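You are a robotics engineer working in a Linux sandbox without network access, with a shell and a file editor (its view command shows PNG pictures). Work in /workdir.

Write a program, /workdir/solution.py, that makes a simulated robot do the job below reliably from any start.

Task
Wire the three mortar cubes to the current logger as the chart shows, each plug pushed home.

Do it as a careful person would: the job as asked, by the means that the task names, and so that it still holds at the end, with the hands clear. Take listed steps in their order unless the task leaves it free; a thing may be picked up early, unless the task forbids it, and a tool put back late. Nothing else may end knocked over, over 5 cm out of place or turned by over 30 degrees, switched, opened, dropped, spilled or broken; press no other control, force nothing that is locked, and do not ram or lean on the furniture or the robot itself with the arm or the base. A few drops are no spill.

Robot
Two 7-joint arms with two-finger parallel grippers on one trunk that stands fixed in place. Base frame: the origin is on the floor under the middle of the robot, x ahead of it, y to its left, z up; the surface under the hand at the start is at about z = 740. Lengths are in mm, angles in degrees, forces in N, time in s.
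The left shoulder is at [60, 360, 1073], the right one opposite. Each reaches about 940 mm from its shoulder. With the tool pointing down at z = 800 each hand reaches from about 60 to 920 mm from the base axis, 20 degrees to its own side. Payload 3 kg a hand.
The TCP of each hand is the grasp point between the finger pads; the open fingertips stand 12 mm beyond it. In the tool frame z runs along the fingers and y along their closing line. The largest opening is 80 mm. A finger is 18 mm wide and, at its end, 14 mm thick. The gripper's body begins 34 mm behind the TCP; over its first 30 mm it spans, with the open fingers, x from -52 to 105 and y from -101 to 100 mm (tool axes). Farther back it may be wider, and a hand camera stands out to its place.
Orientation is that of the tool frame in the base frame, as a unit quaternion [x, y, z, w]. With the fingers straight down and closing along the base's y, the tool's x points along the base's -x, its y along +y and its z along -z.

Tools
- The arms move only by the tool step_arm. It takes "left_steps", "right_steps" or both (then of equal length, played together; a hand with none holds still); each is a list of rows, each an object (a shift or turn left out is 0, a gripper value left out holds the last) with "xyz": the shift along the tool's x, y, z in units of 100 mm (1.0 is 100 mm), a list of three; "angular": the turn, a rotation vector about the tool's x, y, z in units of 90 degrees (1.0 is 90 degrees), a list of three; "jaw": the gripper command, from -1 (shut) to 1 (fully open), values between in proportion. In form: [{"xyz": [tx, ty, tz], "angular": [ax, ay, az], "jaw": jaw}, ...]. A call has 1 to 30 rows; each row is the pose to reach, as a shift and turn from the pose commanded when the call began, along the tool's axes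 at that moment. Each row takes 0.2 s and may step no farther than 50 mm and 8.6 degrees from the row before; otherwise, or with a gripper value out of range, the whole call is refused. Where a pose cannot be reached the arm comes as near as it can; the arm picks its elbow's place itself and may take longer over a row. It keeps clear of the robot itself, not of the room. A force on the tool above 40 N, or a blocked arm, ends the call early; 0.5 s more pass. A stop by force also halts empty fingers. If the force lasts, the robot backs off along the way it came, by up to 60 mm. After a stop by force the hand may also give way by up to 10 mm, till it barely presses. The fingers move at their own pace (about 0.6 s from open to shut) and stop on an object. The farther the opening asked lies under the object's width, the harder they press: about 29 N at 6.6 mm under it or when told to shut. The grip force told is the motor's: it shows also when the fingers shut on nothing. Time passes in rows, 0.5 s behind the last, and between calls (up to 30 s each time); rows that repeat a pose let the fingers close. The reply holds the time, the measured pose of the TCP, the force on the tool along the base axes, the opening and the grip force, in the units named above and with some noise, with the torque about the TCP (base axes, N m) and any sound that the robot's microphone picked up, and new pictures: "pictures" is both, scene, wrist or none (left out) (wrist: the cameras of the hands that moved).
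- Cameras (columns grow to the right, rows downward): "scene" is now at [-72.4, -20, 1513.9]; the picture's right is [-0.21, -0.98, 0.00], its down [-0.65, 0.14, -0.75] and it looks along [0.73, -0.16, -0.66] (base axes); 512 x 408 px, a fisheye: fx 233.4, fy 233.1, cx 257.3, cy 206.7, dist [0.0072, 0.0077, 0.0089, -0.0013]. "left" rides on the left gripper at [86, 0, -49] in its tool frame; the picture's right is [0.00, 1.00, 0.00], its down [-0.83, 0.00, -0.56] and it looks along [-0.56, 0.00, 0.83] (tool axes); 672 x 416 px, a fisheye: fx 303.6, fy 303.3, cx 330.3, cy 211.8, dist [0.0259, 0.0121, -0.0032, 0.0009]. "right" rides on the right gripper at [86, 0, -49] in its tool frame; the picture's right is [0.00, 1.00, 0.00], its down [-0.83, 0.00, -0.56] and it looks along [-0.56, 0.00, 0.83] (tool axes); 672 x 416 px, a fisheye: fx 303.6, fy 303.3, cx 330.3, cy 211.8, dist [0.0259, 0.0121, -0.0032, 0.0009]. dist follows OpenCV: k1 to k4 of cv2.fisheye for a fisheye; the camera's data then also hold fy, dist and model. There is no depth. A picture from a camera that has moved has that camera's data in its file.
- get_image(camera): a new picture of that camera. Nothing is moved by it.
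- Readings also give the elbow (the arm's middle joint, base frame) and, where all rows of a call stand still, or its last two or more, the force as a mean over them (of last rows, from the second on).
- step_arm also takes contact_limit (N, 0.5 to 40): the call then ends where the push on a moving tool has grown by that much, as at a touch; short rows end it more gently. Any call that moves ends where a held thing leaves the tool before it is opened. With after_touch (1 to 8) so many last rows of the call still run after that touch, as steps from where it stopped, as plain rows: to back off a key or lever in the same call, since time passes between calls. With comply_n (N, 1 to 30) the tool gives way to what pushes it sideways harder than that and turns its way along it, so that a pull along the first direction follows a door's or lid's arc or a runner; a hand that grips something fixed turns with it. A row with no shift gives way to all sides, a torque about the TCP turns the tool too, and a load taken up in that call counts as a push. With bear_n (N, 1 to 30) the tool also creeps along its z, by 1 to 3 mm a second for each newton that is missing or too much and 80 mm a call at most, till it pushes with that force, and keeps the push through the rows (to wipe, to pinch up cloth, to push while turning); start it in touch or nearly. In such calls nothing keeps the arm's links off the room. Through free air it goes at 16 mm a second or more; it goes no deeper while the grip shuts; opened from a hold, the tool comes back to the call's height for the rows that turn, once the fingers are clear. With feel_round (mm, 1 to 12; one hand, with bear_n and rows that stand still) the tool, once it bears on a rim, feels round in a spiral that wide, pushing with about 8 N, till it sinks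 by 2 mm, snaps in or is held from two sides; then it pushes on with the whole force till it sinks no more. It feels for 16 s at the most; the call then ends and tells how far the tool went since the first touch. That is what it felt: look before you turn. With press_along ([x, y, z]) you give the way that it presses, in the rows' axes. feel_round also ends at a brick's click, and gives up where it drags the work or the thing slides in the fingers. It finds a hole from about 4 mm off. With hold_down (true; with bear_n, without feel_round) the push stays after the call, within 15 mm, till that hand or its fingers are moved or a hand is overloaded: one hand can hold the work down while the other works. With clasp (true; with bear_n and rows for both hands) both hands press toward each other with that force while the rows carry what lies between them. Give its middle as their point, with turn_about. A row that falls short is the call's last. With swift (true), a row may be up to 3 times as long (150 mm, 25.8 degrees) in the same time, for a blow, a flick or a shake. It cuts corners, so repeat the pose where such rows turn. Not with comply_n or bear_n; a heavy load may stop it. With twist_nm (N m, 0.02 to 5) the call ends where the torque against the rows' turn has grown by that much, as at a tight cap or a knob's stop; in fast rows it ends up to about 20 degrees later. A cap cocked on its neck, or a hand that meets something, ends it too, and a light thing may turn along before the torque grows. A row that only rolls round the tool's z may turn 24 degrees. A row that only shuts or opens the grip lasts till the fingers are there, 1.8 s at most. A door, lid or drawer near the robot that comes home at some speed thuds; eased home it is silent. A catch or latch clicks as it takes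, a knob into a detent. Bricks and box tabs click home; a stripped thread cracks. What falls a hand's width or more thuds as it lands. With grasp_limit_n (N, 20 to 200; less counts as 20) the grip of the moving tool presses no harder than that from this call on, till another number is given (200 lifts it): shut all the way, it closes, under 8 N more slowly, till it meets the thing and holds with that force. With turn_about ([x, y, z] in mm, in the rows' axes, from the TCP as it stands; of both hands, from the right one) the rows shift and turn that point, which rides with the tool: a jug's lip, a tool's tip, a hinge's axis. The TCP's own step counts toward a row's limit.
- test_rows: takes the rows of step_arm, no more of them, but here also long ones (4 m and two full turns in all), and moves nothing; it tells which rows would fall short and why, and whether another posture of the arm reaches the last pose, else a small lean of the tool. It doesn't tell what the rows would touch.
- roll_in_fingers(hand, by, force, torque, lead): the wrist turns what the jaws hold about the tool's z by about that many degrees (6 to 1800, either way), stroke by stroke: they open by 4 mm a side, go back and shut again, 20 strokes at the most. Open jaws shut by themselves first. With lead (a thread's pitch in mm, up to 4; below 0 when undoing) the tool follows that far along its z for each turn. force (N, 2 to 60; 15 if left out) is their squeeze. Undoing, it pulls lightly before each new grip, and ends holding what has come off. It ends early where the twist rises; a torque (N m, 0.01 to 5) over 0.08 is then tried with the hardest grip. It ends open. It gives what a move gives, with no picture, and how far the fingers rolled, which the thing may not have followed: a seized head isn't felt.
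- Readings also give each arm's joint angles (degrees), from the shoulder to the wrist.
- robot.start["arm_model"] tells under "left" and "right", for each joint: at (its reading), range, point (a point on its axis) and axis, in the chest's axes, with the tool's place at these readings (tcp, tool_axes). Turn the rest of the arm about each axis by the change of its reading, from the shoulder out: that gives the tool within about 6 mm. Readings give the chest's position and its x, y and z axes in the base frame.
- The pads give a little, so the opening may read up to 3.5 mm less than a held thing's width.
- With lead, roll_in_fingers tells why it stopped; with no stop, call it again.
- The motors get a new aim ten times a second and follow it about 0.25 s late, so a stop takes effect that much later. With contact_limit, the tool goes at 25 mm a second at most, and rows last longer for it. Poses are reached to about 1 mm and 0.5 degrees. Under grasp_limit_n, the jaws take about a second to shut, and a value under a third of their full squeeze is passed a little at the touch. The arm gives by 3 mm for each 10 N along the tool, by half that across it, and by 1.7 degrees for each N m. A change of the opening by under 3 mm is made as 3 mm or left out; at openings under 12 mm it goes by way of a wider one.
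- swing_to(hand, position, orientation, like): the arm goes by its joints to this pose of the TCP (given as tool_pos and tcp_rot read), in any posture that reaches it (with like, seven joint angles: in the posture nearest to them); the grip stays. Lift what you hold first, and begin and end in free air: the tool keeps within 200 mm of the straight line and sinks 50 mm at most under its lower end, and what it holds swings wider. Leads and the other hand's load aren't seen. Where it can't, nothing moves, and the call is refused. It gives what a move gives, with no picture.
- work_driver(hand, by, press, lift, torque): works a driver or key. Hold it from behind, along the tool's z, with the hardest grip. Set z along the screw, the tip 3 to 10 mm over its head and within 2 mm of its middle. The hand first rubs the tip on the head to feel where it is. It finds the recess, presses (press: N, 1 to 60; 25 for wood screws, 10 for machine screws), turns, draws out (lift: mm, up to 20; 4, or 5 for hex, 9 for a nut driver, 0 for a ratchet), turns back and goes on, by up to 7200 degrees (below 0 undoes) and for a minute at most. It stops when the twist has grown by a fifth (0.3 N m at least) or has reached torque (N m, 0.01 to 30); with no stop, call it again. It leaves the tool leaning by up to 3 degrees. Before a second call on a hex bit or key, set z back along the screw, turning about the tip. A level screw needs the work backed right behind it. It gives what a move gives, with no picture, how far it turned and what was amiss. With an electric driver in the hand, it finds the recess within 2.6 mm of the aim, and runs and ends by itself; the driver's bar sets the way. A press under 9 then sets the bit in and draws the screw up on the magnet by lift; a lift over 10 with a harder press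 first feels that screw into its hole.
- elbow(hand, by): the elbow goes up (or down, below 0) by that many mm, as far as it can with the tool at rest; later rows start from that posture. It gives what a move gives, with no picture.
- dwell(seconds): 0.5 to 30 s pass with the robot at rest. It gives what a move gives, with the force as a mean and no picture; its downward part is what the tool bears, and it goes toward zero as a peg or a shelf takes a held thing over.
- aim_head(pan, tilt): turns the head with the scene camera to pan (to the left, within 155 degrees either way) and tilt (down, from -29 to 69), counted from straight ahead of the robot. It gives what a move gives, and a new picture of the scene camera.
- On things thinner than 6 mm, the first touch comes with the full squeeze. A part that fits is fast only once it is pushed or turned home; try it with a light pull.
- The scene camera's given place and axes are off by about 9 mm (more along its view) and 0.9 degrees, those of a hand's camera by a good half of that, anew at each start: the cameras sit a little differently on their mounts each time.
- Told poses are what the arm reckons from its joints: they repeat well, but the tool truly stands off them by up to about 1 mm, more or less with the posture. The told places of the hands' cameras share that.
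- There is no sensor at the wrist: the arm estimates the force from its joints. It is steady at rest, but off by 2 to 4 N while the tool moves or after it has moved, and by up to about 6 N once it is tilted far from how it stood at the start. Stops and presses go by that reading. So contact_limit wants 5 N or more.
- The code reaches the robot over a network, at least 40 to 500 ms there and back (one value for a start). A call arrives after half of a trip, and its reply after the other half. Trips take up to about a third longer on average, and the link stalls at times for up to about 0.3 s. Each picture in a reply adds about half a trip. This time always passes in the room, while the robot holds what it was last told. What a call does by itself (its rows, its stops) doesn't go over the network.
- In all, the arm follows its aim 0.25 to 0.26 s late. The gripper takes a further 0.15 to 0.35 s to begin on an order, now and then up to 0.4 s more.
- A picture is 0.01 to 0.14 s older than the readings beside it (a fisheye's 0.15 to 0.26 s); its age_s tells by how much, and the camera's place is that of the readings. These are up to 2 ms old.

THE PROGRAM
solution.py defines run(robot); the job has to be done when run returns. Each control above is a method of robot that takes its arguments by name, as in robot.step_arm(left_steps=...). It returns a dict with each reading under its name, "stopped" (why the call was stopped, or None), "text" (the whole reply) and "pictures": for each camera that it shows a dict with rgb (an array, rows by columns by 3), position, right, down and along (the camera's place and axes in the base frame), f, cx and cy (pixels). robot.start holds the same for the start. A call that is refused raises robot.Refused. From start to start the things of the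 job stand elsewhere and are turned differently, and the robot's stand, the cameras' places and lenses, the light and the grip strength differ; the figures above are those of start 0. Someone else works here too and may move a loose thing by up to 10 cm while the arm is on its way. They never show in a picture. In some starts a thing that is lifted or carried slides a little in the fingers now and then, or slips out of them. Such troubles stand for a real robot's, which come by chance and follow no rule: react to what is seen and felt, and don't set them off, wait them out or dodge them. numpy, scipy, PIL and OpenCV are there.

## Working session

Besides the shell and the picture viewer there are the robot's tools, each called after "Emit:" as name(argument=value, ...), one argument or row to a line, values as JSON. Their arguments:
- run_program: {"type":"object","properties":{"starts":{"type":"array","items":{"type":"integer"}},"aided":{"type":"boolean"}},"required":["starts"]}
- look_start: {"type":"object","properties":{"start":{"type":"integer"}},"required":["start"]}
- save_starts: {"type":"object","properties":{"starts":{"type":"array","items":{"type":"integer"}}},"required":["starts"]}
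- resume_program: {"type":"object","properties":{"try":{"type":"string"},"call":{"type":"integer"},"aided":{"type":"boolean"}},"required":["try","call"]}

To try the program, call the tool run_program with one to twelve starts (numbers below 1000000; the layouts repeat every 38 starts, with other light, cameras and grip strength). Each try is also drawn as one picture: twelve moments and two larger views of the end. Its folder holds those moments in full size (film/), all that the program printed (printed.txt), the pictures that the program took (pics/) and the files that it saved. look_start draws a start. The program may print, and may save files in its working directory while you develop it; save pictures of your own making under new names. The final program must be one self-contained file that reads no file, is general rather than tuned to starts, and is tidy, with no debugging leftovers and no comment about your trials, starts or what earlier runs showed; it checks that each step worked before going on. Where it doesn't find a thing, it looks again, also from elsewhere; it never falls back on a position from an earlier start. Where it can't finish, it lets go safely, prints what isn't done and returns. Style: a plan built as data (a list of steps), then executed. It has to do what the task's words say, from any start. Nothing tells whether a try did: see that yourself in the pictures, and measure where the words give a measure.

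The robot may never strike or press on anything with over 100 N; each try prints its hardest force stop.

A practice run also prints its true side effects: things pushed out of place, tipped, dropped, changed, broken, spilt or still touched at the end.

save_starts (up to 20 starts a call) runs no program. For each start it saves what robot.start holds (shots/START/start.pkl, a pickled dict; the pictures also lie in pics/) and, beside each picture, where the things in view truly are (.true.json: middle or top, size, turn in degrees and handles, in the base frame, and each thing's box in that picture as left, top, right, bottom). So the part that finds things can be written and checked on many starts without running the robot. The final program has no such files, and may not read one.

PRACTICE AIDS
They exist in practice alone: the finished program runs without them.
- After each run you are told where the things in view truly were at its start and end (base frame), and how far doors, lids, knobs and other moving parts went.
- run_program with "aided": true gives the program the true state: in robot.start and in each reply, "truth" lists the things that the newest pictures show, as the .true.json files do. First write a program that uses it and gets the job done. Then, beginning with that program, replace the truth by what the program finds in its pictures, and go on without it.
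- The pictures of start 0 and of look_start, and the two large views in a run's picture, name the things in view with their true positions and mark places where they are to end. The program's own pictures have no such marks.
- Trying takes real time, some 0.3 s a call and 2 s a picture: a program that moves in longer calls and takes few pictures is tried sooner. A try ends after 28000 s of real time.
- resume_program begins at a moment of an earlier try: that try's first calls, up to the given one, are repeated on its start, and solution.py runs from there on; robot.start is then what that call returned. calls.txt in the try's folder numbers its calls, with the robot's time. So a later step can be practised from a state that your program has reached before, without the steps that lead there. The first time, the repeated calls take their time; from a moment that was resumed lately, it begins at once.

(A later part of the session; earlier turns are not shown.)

Emit:
run_program(
  starts=[39,41,43,44,46,47,48,54,55,56,58,59],
  aided=true,
)

```text
start 39: the program ran to its end; ended at 1081 s after 429 calls; force stops 1, the hardest at 40 N; side effects: none; picture: runs/023_start39/film.png
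truly, at the start (base frame, mm): red lead middle [455.0, 171.0, 742.0]; red plug middle [413.0, -18.0, 746.0], turned -6.0 degrees; red plug middle [453.0, -23.0, 746.0], turned -6.0 degrees; black lead middle [630.0, 263.0, 743.0]; black plug middle [513.0, 108.0, 746.0], turned -16.0 degrees; black plug middle [550.0, 90.0, 746.0], turned -30.0 degrees; red lead middle [611.0, 199.0, 743.0]; red plug middle [621.0, 17.0, 746.0], turned 8.0 degrees; red plug middle [664.0, 3.0, 746.0], turned 10.0 degrees; black lead middle [420.0, -186.0, 741.0]; black plug middle [524.0, -23.0, 746.0], turned -38.0 degrees; black plug middle [556.0, -48.0, 746.0], turned -38.0 degrees; red lead middle [461.0, -433.0, 742.0]; red plug middle [518.0, -248.0, 746.0], turned -23.0 degrees; red plug middle [555.0, -264.0, 746.0], turned -23.0 degrees; black lead middle [659.0, -327.0, 742.0]
truly, at the end (base frame, mm): red lead middle [535.0, 35.0, 760.0]; red plug middle [705.0, -146.0, 780.0], turned 69.0 degrees; red plug middle [705.0, 171.0, 800.0], turned 92.0 degrees; black lead middle [575.0, 89.0, 767.0]; black plug middle [705.0, -96.0, 780.0], turned -89.0 degrees; black plug middle [705.0, 257.0, 800.0], turned -94.0 degrees; red lead middle [604.0, 126.0, 759.0]; red plug middle [705.0, -52.0, 780.0], turned 93.0 degrees; red plug middle [705.0, 301.0, 800.0], turned 92.0 degrees; black lead middle [535.0, -33.0, 758.0]; black plug middle [705.0, 127.0, 800.0], turned 83.0 degrees; black plug middle [705.0, -190.0, 780.0], turned -83.0 degrees; red lead middle [536.0, -136.0, 757.0]; red plug middle [705.0, 42.0, 780.0], turned 87.0 degrees; red plug middle [705.0, -274.0, 800.0], turned -63.0 degrees; black lead middle [542.0, -162.0, 756.0]
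all six leads are plugged home

start 41: the program ran to its end; ended at 1292 s after 526 calls; force stops 0; side effects: none; picture: runs/023_start41/film.png
truly, at the start (base frame, mm): red lead middle [548.0, 230.0, 743.0]; red plug middle [421.0, 84.0, 746.0], turned -29.0 degrees; red plug middle [453.0, 62.0, 746.0], turned -34.0 degrees; black lead middle [520.0, 301.0, 743.0]; black plug middle [516.0, 108.0, 746.0], turned -85.0 degrees; black plug middle [557.0, 111.0, 746.0], turned -10.0 degrees; red lead middle [657.0, 247.0, 742.0]; red plug middle [626.0, 58.0, 746.0], turned -3.0 degrees; red plug middle [666.0, 53.0, 746.0], turned -2.0 degrees; black lead middle [519.0, -239.0, 751.0]; black plug middle [437.0, -70.0, 746.0], turned -160.0 degrees; black plug middle [471.0, -51.0, 746.0], turned -168.0 degrees; red lead middle [525.0, -185.0, 742.0]; red plug middle [512.0, 8.0, 746.0], turned 3.0 degrees; red plug middle [553.0, 5.0, 746.0], turned -8.0 degrees; black lead middle [551.0, -289.0, 743.0]
truly, at the end (base frame, mm): red lead middle [598.0, 203.0, 771.0]; red plug middle [705.0, 51.0, 780.0], turned -91.0 degrees; red plug middle [705.0, 400.0, 800.0], turned 91.0 degrees; black lead middle [607.0, 166.0, 769.0]; black plug middle [705.0, 7.0, 780.0], turned -93.0 degrees; black plug middle [705.0, 356.0, 800.0], turned -93.0 degrees; red lead middle [565.0, 140.0, 758.0]; red plug middle [705.0, -43.0, 780.0], turned 95.0 degrees; red plug middle [701.0, 257.0, 800.0], turned -90.0 degrees; black lead middle [550.0, 27.0, 762.0]; black plug middle [704.0, 213.0, 800.0], turned -87.0 degrees; black plug middle [705.0, -87.0, 780.0], turned -86.0 degrees; red lead middle [578.0, -41.0, 756.0]; red plug middle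 [705.0, 144.0, 780.0], turned -37.0 degrees; red plug middle [705.0, -200.0, 800.0], turned 89.0 degrees; black lead middle [579.0, -89.0, 756.0]
all six leads are plugged home

start 43: the program ran to its end; ended at 1435 s after 544 calls; force stops 0; side effects: none; picture: runs/023_start43/film.png
truly, at the start (base frame, mm): red lead middle [411.0, 235.0, 742.0]; red plug middle [401.0, 42.0, 746.0], turned 3.0 degrees; red plug middle [441.0, 44.0, 746.0], turned 3.0 degrees; black lead middle [580.0, 232.0, 742.0]; black plug middle [502.0, 55.0, 746.0], turned -17.0 degrees; black plug middle [540.0, 42.0, 746.0], turned -17.0 degrees; red lead middle [668.0, 284.0, 785.0]; red plug middle [597.0, 131.0, 746.0], turned -30.0 degrees; red plug middle [631.0, 110.0, 746.0], turned -26.0 degrees; black lead middle [425.0, -305.0, 742.0]; black plug middle [399.0, -113.0, 746.0], turned 2.0 degrees; black plug middle [439.0, -112.0, 746.0], turned 2.0 degrees; red lead middle [616.0, -316.0, 742.0]; red plug middle [510.0, -155.0, 746.0], turned 28.0 degrees; red plug middle [545.0, -136.0, 746.0], turned 28.0 degrees; black lead middle [640.0, -230.0, 743.0]
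truly, at the end (base frame, mm): red lead middle [535.0, 61.0, 759.0]; red plug middle [705.0, -104.0, 780.0], turned 96.0 degrees; red plug middle [705.0, 217.0, 800.0], turned -120.0 degrees; black lead middle [587.0, 133.0, 764.0]; black plug middle [705.0, -54.0, 780.0], turned 94.0 degrees; black plug middle [705.0, 305.0, 800.0], turned 90.0 degrees; red lead middle [615.0, 182.0, 772.0]; red plug middle [705.0, -10.0, 780.0], turned 83.0 degrees; red plug middle [705.0, 349.0, 800.0], turned 90.0 degrees; black lead middle [542.0, -144.0, 757.0]; black plug middle [703.0, 40.0, 780.0], turned 87.0 degrees; black plug middle [705.0, -316.0, 800.0], turned -88.0 degrees; red lead middle [551.0, -84.0, 756.0]; red plug middle [705.0, 84.0, 780.0], turned -90.0 degrees; red plug middle [705.0, -272.0, 800.0], turned 56.0 degrees; black lead middle [549.0, 1.0, 757.0]
all six leads are plugged home

start 44: the program ran to its end; ended at 2014 s after 878 calls; force stops 1, the hardest at 160 N; side effects: none; picture: runs/023_start44/film.png
truly, at the start (base frame, mm): red lead middle [363.0, 220.0, 742.0]; red plug middle [397.0, 29.0, 746.0], turned 16.0 degrees; red plug middle [435.0, 40.0, 746.0], turned 16.0 degrees; black lead middle [492.0, 134.0, 742.0]; black plug middle [468.0, -57.0, 746.0], turned -1.0 degrees; black plug middle [508.0, -58.0, 746.0], turned -1.0 degrees; red lead middle [587.0, 135.0, 742.0]; red plug middle [555.0, -35.0, 746.0], turned -31.0 degrees; red plug middle [588.0, -57.0, 746.0], turned -31.0 degrees; black lead middle [473.0, -375.0, 743.0]; black plug middle [389.0, -217.0, 746.0], turned 8.0 degrees; black plug middle [418.0, -180.0, 746.0], turned 18.0 degrees; red lead middle [483.0, -401.0,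 743.0]; red plug middle [474.0, -212.0, 746.0], turned -3.0 degrees; red plug middle [511.0, -207.0, 746.0], turned 2.0 degrees; black lead middle [540.0, -310.0, 743.0]
truly, at the end (base frame, mm): red lead middle [531.0, 165.0, 762.0]; red plug middle [648.0, -34.0, 780.0], turned -93.0 degrees; red plug middle [645.0, 318.0, 800.0], turned -81.0 degrees; black lead middle [513.0, 102.0, 759.0]; black plug middle [645.0, -77.0, 780.0], turned -29.0 degrees; black plug middle [652.0, 274.0, 800.0], turned -80.0 degrees; red lead middle [517.0, -5.0, 762.0]; red plug middle [643.0, -128.0, 780.0], turned -99.0 degrees; red plug middle [654.0, 171.0, 800.0], turned -100.0 degrees; black lead middle [535.0, 36.0, 773.0]; black plug middle [652.0, 127.0, 800.0], turned 89.0 degrees; black plug middle [640.0, -171.0, 780.0], turned 87.0 degrees; red lead middle [489.0, -124.0, 755.0]; red plug middle [654.0, 60.0, 780.0], turned -3.0 degrees; red plug middle [648.0, -294.0, 800.0], turned -84.0 degrees; black lead middle [479.0, -157.0, 757.0]
all six leads are plugged home

start 46: the program ran to its end; ended at 1651 s after 611 calls; force stops 1, the hardest at 40 N; side effects: none; picture: runs/023_start46/film.png
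truly, at the start (base frame, mm): red lead middle [444.0, 271.0, 741.0]; red plug middle [463.0, 79.0, 746.0], turned -180.0 degrees; red plug middle [502.0, 87.0, 746.0], turned 12.0 degrees; black lead middle [628.0, 382.0, 742.0]; black plug middle [581.0, 195.0, 746.0], turned -8.0 degrees; black plug middle [620.0, 189.0, 746.0], turned -8.0 degrees; red lead middle [679.0, 348.0, 744.0]; red plug middle [670.0, 160.0, 746.0], turned -2.0 degrees; red plug middle [709.0, 158.0, 746.0], turned 33.0 degrees; black lead middle [562.0, -236.0, 742.0]; black plug middle [467.0, -68.0, 746.0], turned 24.0 degrees; black plug middle [504.0, -52.0, 746.0], turned 25.0 degrees; red lead middle [599.0, -113.0, 743.0]; red plug middle [598.0, 94.0, 746.0], turned 3.0 degrees; red plug middle [617.0, 54.0, 746.0], turned 13.0 degrees; black lead middle [717.0, -224.0, 742.0]
truly, at the end (base frame, mm): red lead middle [586.0, 112.0, 760.0]; red plug middle [755.0, -52.0, 780.0], turned -90.0 degrees; red plug middle [755.0, 269.0, 800.0], turned -92.0 degrees; black lead middle [606.0, 203.0, 760.0]; black plug middle [755.0, -1.0, 780.0], turned -90.0 degrees; black plug middle [755.0, 405.0, 800.0], turned 91.0 degrees; red lead middle [630.0, 241.0, 760.0]; red plug middle [755.0, 43.0, 780.0], turned 92.0 degrees; red plug middle [755.0, 449.0, 800.0], turned 90.0 degrees; black lead middle [588.0, -75.0, 758.0]; black plug middle [755.0, 92.0, 780.0], turned 88.0 degrees; black plug middle [755.0, -243.0, 800.0], turned 85.0 degrees; red lead middle [623.0, -39.0, 761.0]; red plug middle [755.0, 136.0, 780.0], turned 86.0 degrees; red plug middle [755.0, -199.0, 800.0], turned 89.0 degrees; black lead middle [586.0, 62.0, 758.0]
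all six leads are plugged home

start 47: the program ran to its end; ended at 1919 s after 784 calls; force stops 0; side effects: none; picture: runs/023_start47/film.png
truly, at the start (base frame, mm): red lead middle [510.0, 294.0, 742.0]; red plug middle [421.0, 121.0, 746.0], turned -21.0 degrees; red plug middle [459.0, 110.0, 746.0], turned -23.0 degrees; black lead middle [644.0, 281.0, 743.0]; black plug middle [528.0, 135.0, 746.0], turned -40.0 degrees; black plug middle [559.0, 109.0, 746.0], turned -41.0 degrees; red lead middle [615.0, 265.0, 743.0]; red plug middle [636.0, 73.0, 746.0], turned 12.0 degrees; red plug middle [675.0, 80.0, 746.0], turned 13.0 degrees; black lead middle [335.0, -94.0, 625.0]; black plug middle [409.0, -3.0, 746.0], turned -44.0 degrees; black plug middle [426.0, -31.0, 746.0], turned -59.0 degrees; red lead middle [435.0, -246.0, 742.0]; red plug middle [495.0, -62.0, 746.0], turned -25.0 degrees; red plug middle [531.0, -79.0, 746.0], turned -27.0 degrees; black lead middle [632.0, -221.0, 742.0]
truly, at the end (base frame, mm): red lead middle [522.0, 159.0, 755.0]; red plug middle [705.0, -14.0, 780.0], turned 95.0 degrees; red plug middle [651.0, 331.0, 800.0], turned 120.0 degrees; black lead middle [593.0, 160.0, 761.0]; black plug middle [705.0, -58.0, 780.0], turned -91.0 degrees; black plug middle [656.0, 288.0, 800.0], turned 96.0 degrees; red lead middle [555.0, 108.0, 757.0]; red plug middle [704.0, -108.0, 780.0], turned -100.0 degrees; red plug middle [705.0, 227.0, 800.0], turned 91.0 degrees; black lead middle [552.0, -141.0, 755.0]; black plug middle [704.0, 36.0, 780.0], turned -90.0 degrees; black plug middle [704.0, -282.0, 800.0], turned -90.0 degrees; red lead middle [536.0, -94.0, 758.0]; red plug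 middle [705.0, 80.0, 780.0], turned -90.0 degrees; red plug middle [705.0, -238.0, 800.0], turned -90.0 degrees; black lead middle [546.0, 19.0, 756.0]
not done: check the plugs in cube A (cube A was not found again)

start 48: the program ran to its end; ended at 1536 s after 680 calls; force stops 1, the hardest at 40 N; side effects: none; picture: runs/023_start48/film.png
truly, at the start (base frame, mm): red lead middle [471.0, 226.0, 742.0]; red plug middle [394.0, 49.0, 746.0], turned -17.0 degrees; red plug middle [432.0, 37.0, 746.0], turned -13.0 degrees; black lead middle [385.0, 128.0, 743.0]; black plug middle [414.0, -57.0, 746.0], turned 13.0 degrees; black plug middle [453.0, -47.0, 746.0], turned 13.0 degrees; red lead middle [564.0, 152.0, 742.0]; red plug middle [509.0, -34.0, 746.0], turned -10.0 degrees; red plug middle [548.0, -41.0, 746.0], turned -10.0 degrees; black lead middle [440.0, -323.0, 742.0]; black plug middle [388.0, -137.0, 746.0], turned 10.0 degrees; black plug middle [427.0, -130.0, 746.0], turned 10.0 degrees; red lead middle [535.0, -434.0, 742.0]; red plug middle [476.0, -249.0, 746.0], turned 12.0 degrees; red plug middle [515.0, -241.0, 746.0], turned 17.0 degrees; black lead middle [564.0, -302.0, 744.0]
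truly, at the end (base frame, mm): red lead middle [494.0, 101.0, 759.0]; red plug middle [655.0, -52.0, 780.0], turned -92.0 degrees; red plug middle [639.0, 309.0, 800.0], turned 110.0 degrees; black lead middle [503.0, 71.0, 753.0]; black plug middle [654.0, -96.0, 780.0], turned -93.0 degrees; black plug middle [653.0, 267.0, 800.0], turned 108.0 degrees; red lead middle [506.0, 9.0, 755.0]; red plug middle [655.0, -146.0, 780.0], turned 93.0 degrees; red plug middle [654.0, 166.0, 800.0], turned 90.0 degrees; black lead middle [488.0, -160.0, 758.0]; black plug middle [655.0, -2.0, 780.0], turned 79.0 degrees; black plug middle [655.0, -318.0, 800.0], turned 44.0 degrees; red lead middle [486.0, -134.0, 757.0]; red plug middle [655.0, 42.0, 780.0], turned -83.0 degrees; red plug middle [655.0, -274.0, 800.0], turned 68.0 degrees; black lead middle [498.0, 15.0, 755.0]
all six leads are plugged home

start 54: the program ran to its end; ended at 1314 s after 518 calls; force stops 2, the hardest at 40 N; side effects: none; picture: runs/023_start54/film.png
truly, at the start (base frame, mm): red lead middle [410.0, 352.0, 742.0]; red plug middle [393.0, 160.0, 746.0], turned 1.0 degrees; red plug middle [433.0, 160.0, 746.0], turned 178.0 degrees; black lead middle [465.0, 256.0, 743.0]; black plug middle [447.0, 62.0, 746.0], turned 36.0 degrees; black plug middle [481.0, 83.0, 746.0], turned 40.0 degrees; red lead middle [552.0, 246.0, 743.0]; red plug middle [589.0, 57.0, 746.0], turned 17.0 degrees; red plug middle [627.0, 68.0, 746.0], turned 17.0 degrees; black lead middle [367.0, -272.0, 742.0]; black plug middle [385.0, -79.0, 746.0], turned -11.0 degrees; black plug middle [424.0, -87.0, 746.0], turned -11.0 degrees; red lead middle [480.0, -261.0, 743.0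]; red plug middle [461.0, -67.0, 746.0], turned 1.0 degrees; red plug middle [500.0, -72.0, 746.0], turned -15.0 degrees; black lead middle [482.0, -296.0, 743.0]
truly, at the end (base frame, mm): red lead middle [500.0, 223.0, 755.0]; red plug middle [655.0, 45.0, 780.0], turned -95.0 degrees; red plug middle [655.0, 411.0, 800.0], turned 91.0 degrees; black lead middle [529.0, 207.0, 763.0]; black plug middle [655.0, 1.0, 780.0], turned 91.0 degrees; black plug middle [655.0, 367.0, 800.0], turned 92.0 degrees; red lead middle [545.0, 181.0, 758.0]; red plug middle [653.0, -48.0, 780.0], turned -96.0 degrees; red plug middle [648.0, 263.0, 800.0], turned -84.0 degrees; black lead middle [488.0, 23.0, 758.0]; black plug middle [653.0, 219.0, 800.0], turned -46.0 degrees; black plug middle [655.0, -93.0, 780.0], turned -70.0 degrees; red lead middle [501.0, -32.0, 758.0]; red plug middle [655.0, 139.0, 780.0], turned 88.0 degrees; red plug middle [655.0, -198.0, 800.0], turned 89.0 degrees; black lead middle [490.0, -86.0, 754.0]
all six leads are plugged home

start 55: the program ran to its end; ended at 1038 s after 424 calls; force stops 1, the hardest at 40 N; side effects: none; picture: runs/023_start55/film.png
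truly, at the start (base frame, mm): red lead middle [556.0, 233.0, 743.0]; red plug middle [492.0, 49.0, 746.0], turned -11.0 degrees; red plug middle [531.0, 42.0, 746.0], turned -13.0 degrees; black lead middle [621.0, 265.0, 742.0]; black plug middle [616.0, 76.0, 746.0], turned 2.0 degrees; black plug middle [658.0, 71.0, 746.0], turned 14.0 degrees; red lead middle [644.0, 131.0, 742.0]; red plug middle [628.0, -62.0, 746.0], turned 24.0 degrees; red plug middle [665.0, -47.0, 746.0], turned 24.0 degrees; black lead middle [537.0, -319.0, 743.0]; black plug middle [488.0, -137.0, 746.0], turned -2.0 degrees; black plug middle [525.0, -124.0, 746.0], turned 11.0 degrees; red lead middle [488.0, -371.0, 743.0]; red plug middle [563.0, -194.0, 746.0], turned -114.0 degrees; red plug middle [600.0, -212.0, 746.0], turned -30.0 degrees; black lead middle [641.0, -313.0, 742.0]
truly, at the end (base frame, mm): red lead middle [596.0, 124.0, 758.0]; red plug middle [755.0, -53.0, 780.0], turned 102.0 degrees; red plug middle [755.0, 307.0, 800.0], turned -95.0 degrees; black lead middle [605.0, 102.0, 754.0]; black plug middle [754.0, -97.0, 780.0], turned -180.0 degrees; black plug middle [755.0, 263.0, 800.0], turned 118.0 degrees; red lead middle [640.0, 98.0, 758.0]; red plug middle [755.0, -147.0, 780.0], turned 92.0 degrees; red plug middle [755.0, 166.0, 800.0], turned 92.0 degrees; black lead middle [590.0, -58.0, 757.0]; black plug middle [755.0, 122.0, 800.0], turned 83.0 degrees; black plug middle [755.0, -191.0, 780.0], turned -85.0 degrees; red lead middle [584.0, -110.0, 758.0]; red plug middle [755.0, 41.0, 780.0], turned 83.0 degrees; red plug middle [755.0, -278.0, 800.0], turned -88.0 degrees; black lead middle [713.0, -223.0, 759.0]
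all six leads are plugged home

start 56: the program ran to its end; ended at 1282 s after 518 calls; force stops 0; side effects: none; picture: runs/023_start56/film.png
truly, at the start (base frame, mm): red lead middle [435.0, 218.0, 638.0]; red plug middle [519.0, 128.0, 746.0], turned 44.0 degrees; red plug middle [540.0, 154.0, 746.0], turned 51.0 degrees; black lead middle [570.0, 198.0, 742.0]; black plug middle [586.0, 5.0, 746.0], turned 11.0 degrees; black plug middle [625.0, 13.0, 746.0], turned 11.0 degrees; red lead middle [722.0, 307.0, 742.0]; red plug middle [713.0, 124.0, 746.0], turned -13.0 degrees; red plug middle [752.0, 114.0, 746.0], turned -13.0 degrees; black lead middle [448.0, -291.0, 668.0]; black plug middle [541.0, -178.0, 746.0], turned 143.0 degrees; black plug middle [562.0, -199.0, 746.0], turned 133.0 degrees; red lead middle [569.0, -304.0, 742.0]; red plug middle [598.0, -113.0, 746.0], turned 163.0 degrees; red plug middle [637.0, -123.0, 746.0], turned -13.0 degrees; black lead middle [716.0, -224.0, 742.0]
truly, at the end (base frame, mm): red lead middle [644.0, 78.0, 754.0]; red plug middle [805.0, -106.0, 780.0], turned 91.0 degrees; red plug middle [805.0, 205.0, 800.0], turned 90.0 degrees; black lead middle [647.0, 131.0, 756.0]; black plug middle [805.0, -56.0, 780.0], turned 152.0 degrees; black plug middle [805.0, 306.0, 800.0], turned 120.0 degrees; red lead middle [659.0, 160.0, 752.0]; red plug middle [805.0, -12.0, 780.0], turned 97.0 degrees; red plug middle [805.0, 350.0, 800.0], turned 92.0 degrees; black lead middle [634.0, -114.0, 757.0]; black plug middle [805.0, 38.0, 780.0], turned 89.0 degrees; black plug middle [805.0, -269.0, 800.0], turned 81.0 degrees; red lead middle [637.0, -93.0, 756.0]; red plug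 middle [805.0, 82.0, 780.0], turned -86.0 degrees; red plug middle [805.0, -225.0, 800.0], turned 70.0 degrees; black lead middle [700.0, -23.0, 756.0]
all six leads are plugged home

start 58: the program ran to its end; ended at 2601 s after 1122 calls; force stops 5, the hardest at 164 N; side effects: lg cube a was pushed out of place; picture: runs/023_start58/film.png
truly, at the start (base frame, mm): red lead middle [513.0, 292.0, 744.0]; red plug middle [433.0, 115.0, 746.0], turned -12.0 degrees; red plug middle [470.0, 105.0, 746.0], turned 27.0 degrees; black lead middle [488.0, 203.0, 744.0]; black plug middle [465.0, 17.0, 746.0], turned -1.0 degrees; black plug middle [505.0, 14.0, 746.0], turned -4.0 degrees; red lead middle [567.0, 267.0, 743.0]; red plug middle [601.0, 77.0, 746.0], turned 18.0 degrees; red plug middle [641.0, 88.0, 746.0], turned 18.0 degrees; black lead middle [542.0, -207.0, 743.0]; black plug middle [544.0, -9.0, 746.0], turned -6.0 degrees; black plug middle [581.0, -24.0, 746.0], turned -5.0 degrees; red lead middle [554.0, -274.0, 743.0]; red plug middle [501.0, -89.0, 746.0], turned 16.0 degrees; red plug middle [541.0, -82.0, 746.0], turned 5.0 degrees; black lead middle [648.0, -333.0, 742.0]
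truly, at the end (base frame, mm): red lead middle [412.0, 158.0, 641.0]; red plug middle [365.0, 173.0, 329.0], turned -94.0 degrees; red plug middle [624.0, 102.0, 758.0], turned -102.0 degrees; black lead middle [514.0, -20.0, 765.0]; black plug middle [635.0, 10.0, 780.0], turned -123.0 degrees; black plug middle [620.0, 181.0, 800.0], turned 156.0 degrees; red lead middle [500.0, 149.0, 771.0]; red plug middle [608.0, -32.0, 780.0], turned -124.0 degrees; red plug middle [691.0, 205.0, 800.0], turned -70.0 degrees; black lead middle [524.0, 30.0, 774.0]; black plug middle [701.0, 163.0, 800.0], turned -83.0 degrees; black plug middle [585.0, -70.0, 780.0], turned 61.0 degrees; red lead middle [565.0, -62.0, 768.0]; red plug middle [707.0, 127.0, 780.0], turned -121.0 degrees; red plug middle [705.0, -252.0, 800.0], turned 89.0 degrees; black lead middle [552.0, -68.0, 763.0]
ERROR RuntimeError('time cap')

start 59: the program ran to its end; ended at 1683 s after 720 calls; force stops 3, the hardest at 40 N; side effects: none; picture: runs/023_start59/film.png
truly, at the start (base frame, mm): red lead middle [294.0, 217.0, 662.0]; red plug middle [389.0, 110.0, 746.0], turned 39.0 degrees; red plug middle [413.0, 139.0, 746.0], turned 53.0 degrees; black lead middle [431.0, 222.0, 742.0]; black plug middle [460.0, 31.0, 746.0], turned 15.0 degrees; black plug middle [499.0, 41.0, 746.0], turned 15.0 degrees; red lead middle [497.0, 278.0, 742.0]; red plug middle [558.0, 94.0, 746.0], turned 25.0 degrees; red plug middle [594.0, 111.0, 746.0], turned 25.0 degrees; black lead middle [391.0, -237.0, 742.0]; black plug middle [389.0, -44.0, 746.0], turned -5.0 degrees; black plug middle [429.0, -48.0, 746.0], turned -5.0 degrees; red lead middle [515.0, -270.0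, 742.0]; red plug middle [467.0, -83.0, 746.0], turned 9.0 degrees; red plug middle [506.0, -77.0, 746.0], turned 9.0 degrees; black lead middle [613.0, -292.0, 742.0]
truly, at the end (base frame, mm): red lead middle [526.0, 187.0, 756.0]; red plug middle [655.0, -9.0, 780.0], turned -72.0 degrees; red plug middle [650.0, 369.0, 800.0], turned 94.0 degrees; black lead middle [504.0, 140.0, 757.0]; black plug middle [655.0, -53.0, 780.0], turned 92.0 degrees; black plug middle [652.0, 325.0, 800.0], turned -86.0 degrees; red lead middle [495.0, 89.0, 756.0]; red plug middle [655.0, -103.0, 780.0], turned 102.0 degrees; red plug middle [655.0, 224.0, 800.0], turned 103.0 degrees; black lead middle [491.0, -12.0, 757.0]; black plug middle [655.0, 180.0, 800.0], turned 81.0 degrees; black plug middle [655.0, -147.0, 780.0], turned -83.0 degrees; red lead middle [486.0, -75.0, 762.0]; red plug middle [655.0, 85.0, 780.0], turned -81.0 degrees; red plug middle [655.0, -240.0, 800.0], turned -90.0 degrees; black lead middle [507.0, -120.0, 760.0]
all six leads are plugged home
```

```bash
cd /workdir/dev; grep -H "passed its limit\|BUG" ../runs/023_*/notes.txt | sed -E 's/.*023_//; s/the force on the tool passed its limit//; s/\(the readings.* call/call/' | cut -c1-170; python3 sum.py 023_start44 023_start58
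```

```text
start44/notes.txt:SETBACK stopped in row 5 (left hand):  at 160 N call 343
start46/notes.txt:  latch [ 5.3  0.8 -1.1] [-0.2 -2.2 -0.7] [ 1.  -0.8  4.2] snap True stopped in row 6 (right hand):  at 40 N (the readings are from after the stop); the
start48/notes.txt:  latch [ 2.9 -2.5 -1.3] [-0.  -1.6  0.6] [-6.6  1.8  3.6] snap False stopped in row 5 (left hand):  at 40 N (the readings are from after the stop); the
start55/notes.txt:  latch [12.4 15.1 -1.9] [-0.2 -1.9  0.7] [-3.4  1.9  2.9] snap False stopped in row 9 (right hand):  at 40 N (the readings are from after the stop); th
start58/notes.txt:  latch [10.   0.6  0.1] [ 0.3 -2.8  0.1] [-3.  -0.2  5.1] snap False stopped in row 6 (left hand):  at 56 N (the readings are from after the stop); the
start58/notes.txt:SETBACK stopped in row 3 (left hand):  at 86 N call 678
start58/notes.txt:SETBACK stopped in row 7 (left hand):  at 125 N call 1056
start58/notes.txt:SETBACK stopped in row 8 (left hand):  at 164 N call 1093
start59/notes.txt:  latch [ 2.   0.2 -2.5] [ 0.2 -3.5 -1.3] [-4.2  0.2  3.9] snap False stopped in row 6 (right hand):  at 40 N (the readings are from after the stop); th
start59/notes.txt:  latch [ 2.8 -0.1 -1.9] [ 0.7 -5.1 -1.3] [-3.6  0.6  3.3] snap False stopped in row 7 (right hand):  at 40 N (the readings are from after the stop); th
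== 023_start44
36s c16 r4>L4 (561,-27,-122) rake/l 0.17
60s c29 r4>L4 (532,-31,-112) plug/l 0.39 h0/0 F13 S15! r
129s c60 r5>B0 (582,-52,-138) rake/l 0.06.
156s c74 r5>B0 (532,-45,-166) plug/l 0.03. h-3/2 F16! S4
238s c103 b6>L1 (504,-131,94) plug/r 0.0 h-2/-1 F13 S12!
304s c131 b7>C1 (546,-127,107) rake/l 0.04.
337s c148 b7>C1 (484,-124,117) plug/r 0.0 h2/-4 F13 S30 r S4 L! r
421s c186 r1>C0 (511,-216,90) plug/r 0.0. h-2/-1 F13 S2 L!
484s c215 r0>L0 (474,-217,84) plug/r 0.01 h-4/1 F13 S1 L!
563s c246 b8>A1 (508,-48,-92) UNSEEN seek <a plug lies where it cannot be taken>
586s c254 b8>A1 (699,253,76) UNSEEN seek cable/r 0.0 <a cable could not be pinched>
632s c274 b8>A1 (616,-578,-78) UNSEEN seek cable/r 0.0 lay
692s c296 b8>A1 (432,-306,104) UNSEEN seek cable/r 2.22 <a cable could not be pinched>
731s c314 b8>A1 (636,-260,143) UNSEEN seek cable/r 3.65 lay... <a cable was caught>
789s c338 b8>A1 (682,-281,97) UNSEEN seek cable/l 0.0 <stopped in row 5 (left hand): the forc>
821s c351 b8>A1 (579,568,61) UNSEEN seek cable/l 0.98 lay.
872s c371 b8>A1 (491,39,-52) cable/l 0.18 <a cable could not be pinched>
899s c386 b9>L3 (454,-58,-104) seek cable/l 0.06 lay..
955s c413 b9>L3 (514,-63,-102) cable/l 1.91 lay..
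1003s c434 b9>L3 (511,-64,-88) plug/l 3.33 h-10/10 <a plug has turned in the fingers> lay..
1061s c461 b9>L3 (561,-109,-16) plug/l 0.36.... <a cable was caught>
1114s c487 b9>L3 (563,-106,-21) cable/l 0.25 lay..
1163s c511 b9>L3 (507,-177,-24) plug/r 0.55 h-3/1 F17!
1221s c533 r2>A0 (419,45,-78) cable/l 0.31 lay
1267s c552 r2>A0 (370,-26,-92) plug/l 0.0... h32/-21 <a plug has turned in the fingers> lay
1336s c581 r2>A0 (560,271,20) plug/l 0.0. h0/-0 F20 S27 r S8! r
1418s c618 r3>L2 (389,27,-54) cable/l 0.31 lay
1465s c640 r3>L2 (443,58,-54) plug/l 0.0. h30/-18 <a plug has turned in the fingers> lay
1526s c668 r3>L2 (558,-72,-6) plug/l 0.61.. h-6/10 <a plug has turned in the fingers> lay
1590s c698 r3>L2 (571,-112,-13) plug/l 0.0.. h6/-2 F13 S8!
1658s c730 b10>L5 (436,-186,92) plug/r 0.01 h-4/1 F12 S1 L!
1725s c758 b11>B1 (408,-162,-137) plug/r 0.0 h-2/-0 F15!
1786s c782 b8>A1 (524,36,18) move/l 1.96 touch2.5 w3.0 <a plug could not be taken>
1822s c797 b8>A1 (508,31,34) plug/l 1.87... h-6/5 F-3 lay... <a cable was caught> r <a plug has come out of its socket>
1916s c834 b8>A1 (530,36,19) plug/l 0.79 h3/-1 F10 S8 L! r r r r
== 023_start58
37s c16 r4>L4 (600,86,-74) rake/l 0.04
61s c29 r4>L4 (568,80,-88) plug/l 0.0 h2/-1 F12 S33! r
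135s c60 r5>B0 (647,79,-126) rake/l 0.11
162s c73 r5>B0 (586,84,-146) rake/l 0.04
187s c86 r5>B0 (588,85,-147) move/l 0.0 lay
237s c106 r5>B0 (482,-40,-144) plug/l 0.0 h6/-3 F43 r S7 L! r
321s c140 b6>L1 (593,-157,100) plug/r 0.05 h-2/0 F14 S8!
384s c167 b7>C1 (643,-143,80) rake/r 0.06..
412s c182 b7>C1 (584,-136,94) plug/r 0.51 h0/-0 F15 S51! r
484s c213 b9>L5 (564,-30,96) plug/r 0.0 h0/-1 F16 S5!
544s c241 b8>B1 (523,-18,90) plug/r 0.59 h-4/2 F13 S2 L!
611s c269 r2>C0 (540,-88,92) move/r 0.19 lay
659s c288 r2>C0 (586,-71,94) plug/r 0.27 h8/-4 F11 r S10 L! r
737s c321 r3>L0 (510,-88,101) plug/r 0.05......... <a cable was caught>
803s c350 r3>L0 (508,-88,101) cable/r 0.0 lay
848s c369 r3>L0 (547,-64,102) plug/r 0.03 lay r <the logger was not where it had been s>
905s c394 r3>L0 (611,103,8) plug/l 0.0 h28/-17 <a plug has turned in the fingers> lay
970s c421 r3>L0 (583,-55,74) rake/l 0.36
1003s c437 r3>L0 (517,-43,74) plug/r 0.52. h3/-1 F14! S2
1066s c463 b10>A1 (507,22,-94) plug/l 0.44.... <a cable was caught>
1142s c489 b10>A1 (513,13,-92) cable/l 0.0 lay
1186s c508 b10>A1 (564,-74,-62) plug/l 0.0 h-3/0 F7 S7 L L!
1261s c537 b11>L3 (456,35,-90) plug/l 0.0 h-14/7 <a plug has turned in the fingers> lay
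1325s c563 b11>L3 (587,-106,-32) plug/l 0.0 h-4/1 F19!
1376s c584 r0>A0 (445,110,-132) move/r 0.65 <stopped in row 14 (right hand): the he>
1415s c602 r0>A0 (445,109,-132) UNSEEN seek rake/l 0.44 r
1454s c618 r0>A0 (648,-90,-10) seek <a plug lies where it cannot be taken>
1487s c632 r0>A0 (650,-207,-118) UNSEEN seek <a plug lies where it cannot be taken>
1509s c640 r0>A0 (669,-200,-116) UNSEEN seek <a plug lies where it cannot be taken>
1530s c648 r0>A0 (692,-183,-108) UNSEEN seek <a plug lies where it cannot be taken>
1551s c656 r0>A0 (701,-206,-103) UNSEEN seek <a plug lies where it cannot be taken>
1572s c664 r0>A0 (686,-214,-108) UNSEEN seek <a plug lies where it cannot be taken>
1592s c672 r1>L2 (417,131,-162) UNSEEN seek cable/l 0.12 <stopped in row 3 (left hand): the forc> <cube A was not found again> <cube A was not found again> <cube A was not found again> <cube A was not found again> <cube A was not found again> <cube A was not found again> <cube A was not found again>
1828s c770 r0>A0 (708,-179,-86) UNSEEN seek cable/l 1.66 lay... <a cable was caught>
1881s c794 r0>A0 (659,-157,-53) UNSEEN seek cable/l 2.03 lay... <a cable was caught>
1932s c818 r0>A0 (646,-173,-54) UNSEEN seek cable/l 2.22 lay... <a cable was caught>
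1985s c844 r0>A0 (653,136,56) UNSEEN seek cable/l 2.15 lay... <a cable was caught>
2036s c868 r0>A0 (671,-223,-49) UNSEEN seek cable/l 1.66 lay... <a cable was caught>
2087s c892 r0>A0 (650,-172,-57) UNSEEN seek cable/l 1.72 lay... <a cable was caught>
2144s c918 r0>A0 (676,-160,-47) UNSEEN seek cable/l 1.91 lay
2191s c938 r0>A0 (615,-24,-33) plug/l 0.12 <a plug was not where it had been seen> r
2216s c948 r1>L2 (522,12,-78) plug/l 0.72 h21/-12 <a plug has turned in the fingers> lay r
2277s c974 r1>L2 (552,100,-30) cable/l 0.0 lay r
2326s c995 r1>L2 (553,111,-21) seek plug/l 1.45 <a plug was not where it had been seen> r
2348s c1005 r1>L2 (641,94,0) plug/r 0.66 <a plug was not where it had been seen> r
2374s c1017 r1>L2 (640,94,1) plug/l 0.65 <a plug was not where it had been seen> r
2393s c1026 r1>L2 (641,95,0) plug/l 0.66 <a plug was not where it had been seen> r
2413s c1035 r1>L2 (641,94,2) plug/l 0.66 <a plug was not where it had been seen> r
2431s c1044 r1>L2 (641,94,1) plug/l 1.93 <a plug was not where it had been seen> r
2449s c1053 r0>A0 (644,125,-50) seek cable/l 0.98 <stopped in row 7 (left hand): the forc> r
2475s c1065 r0>A0 (638,86,20) seek cable/l 1.78 lay... <a cable was caught> r
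2532s c1091 r0>A0 (651,133,49) UNSEEN seek cable/l 0.98 <stopped in row 8 (left hand): the forc> r <cube A was not found again> r <cube A was not found again>
```

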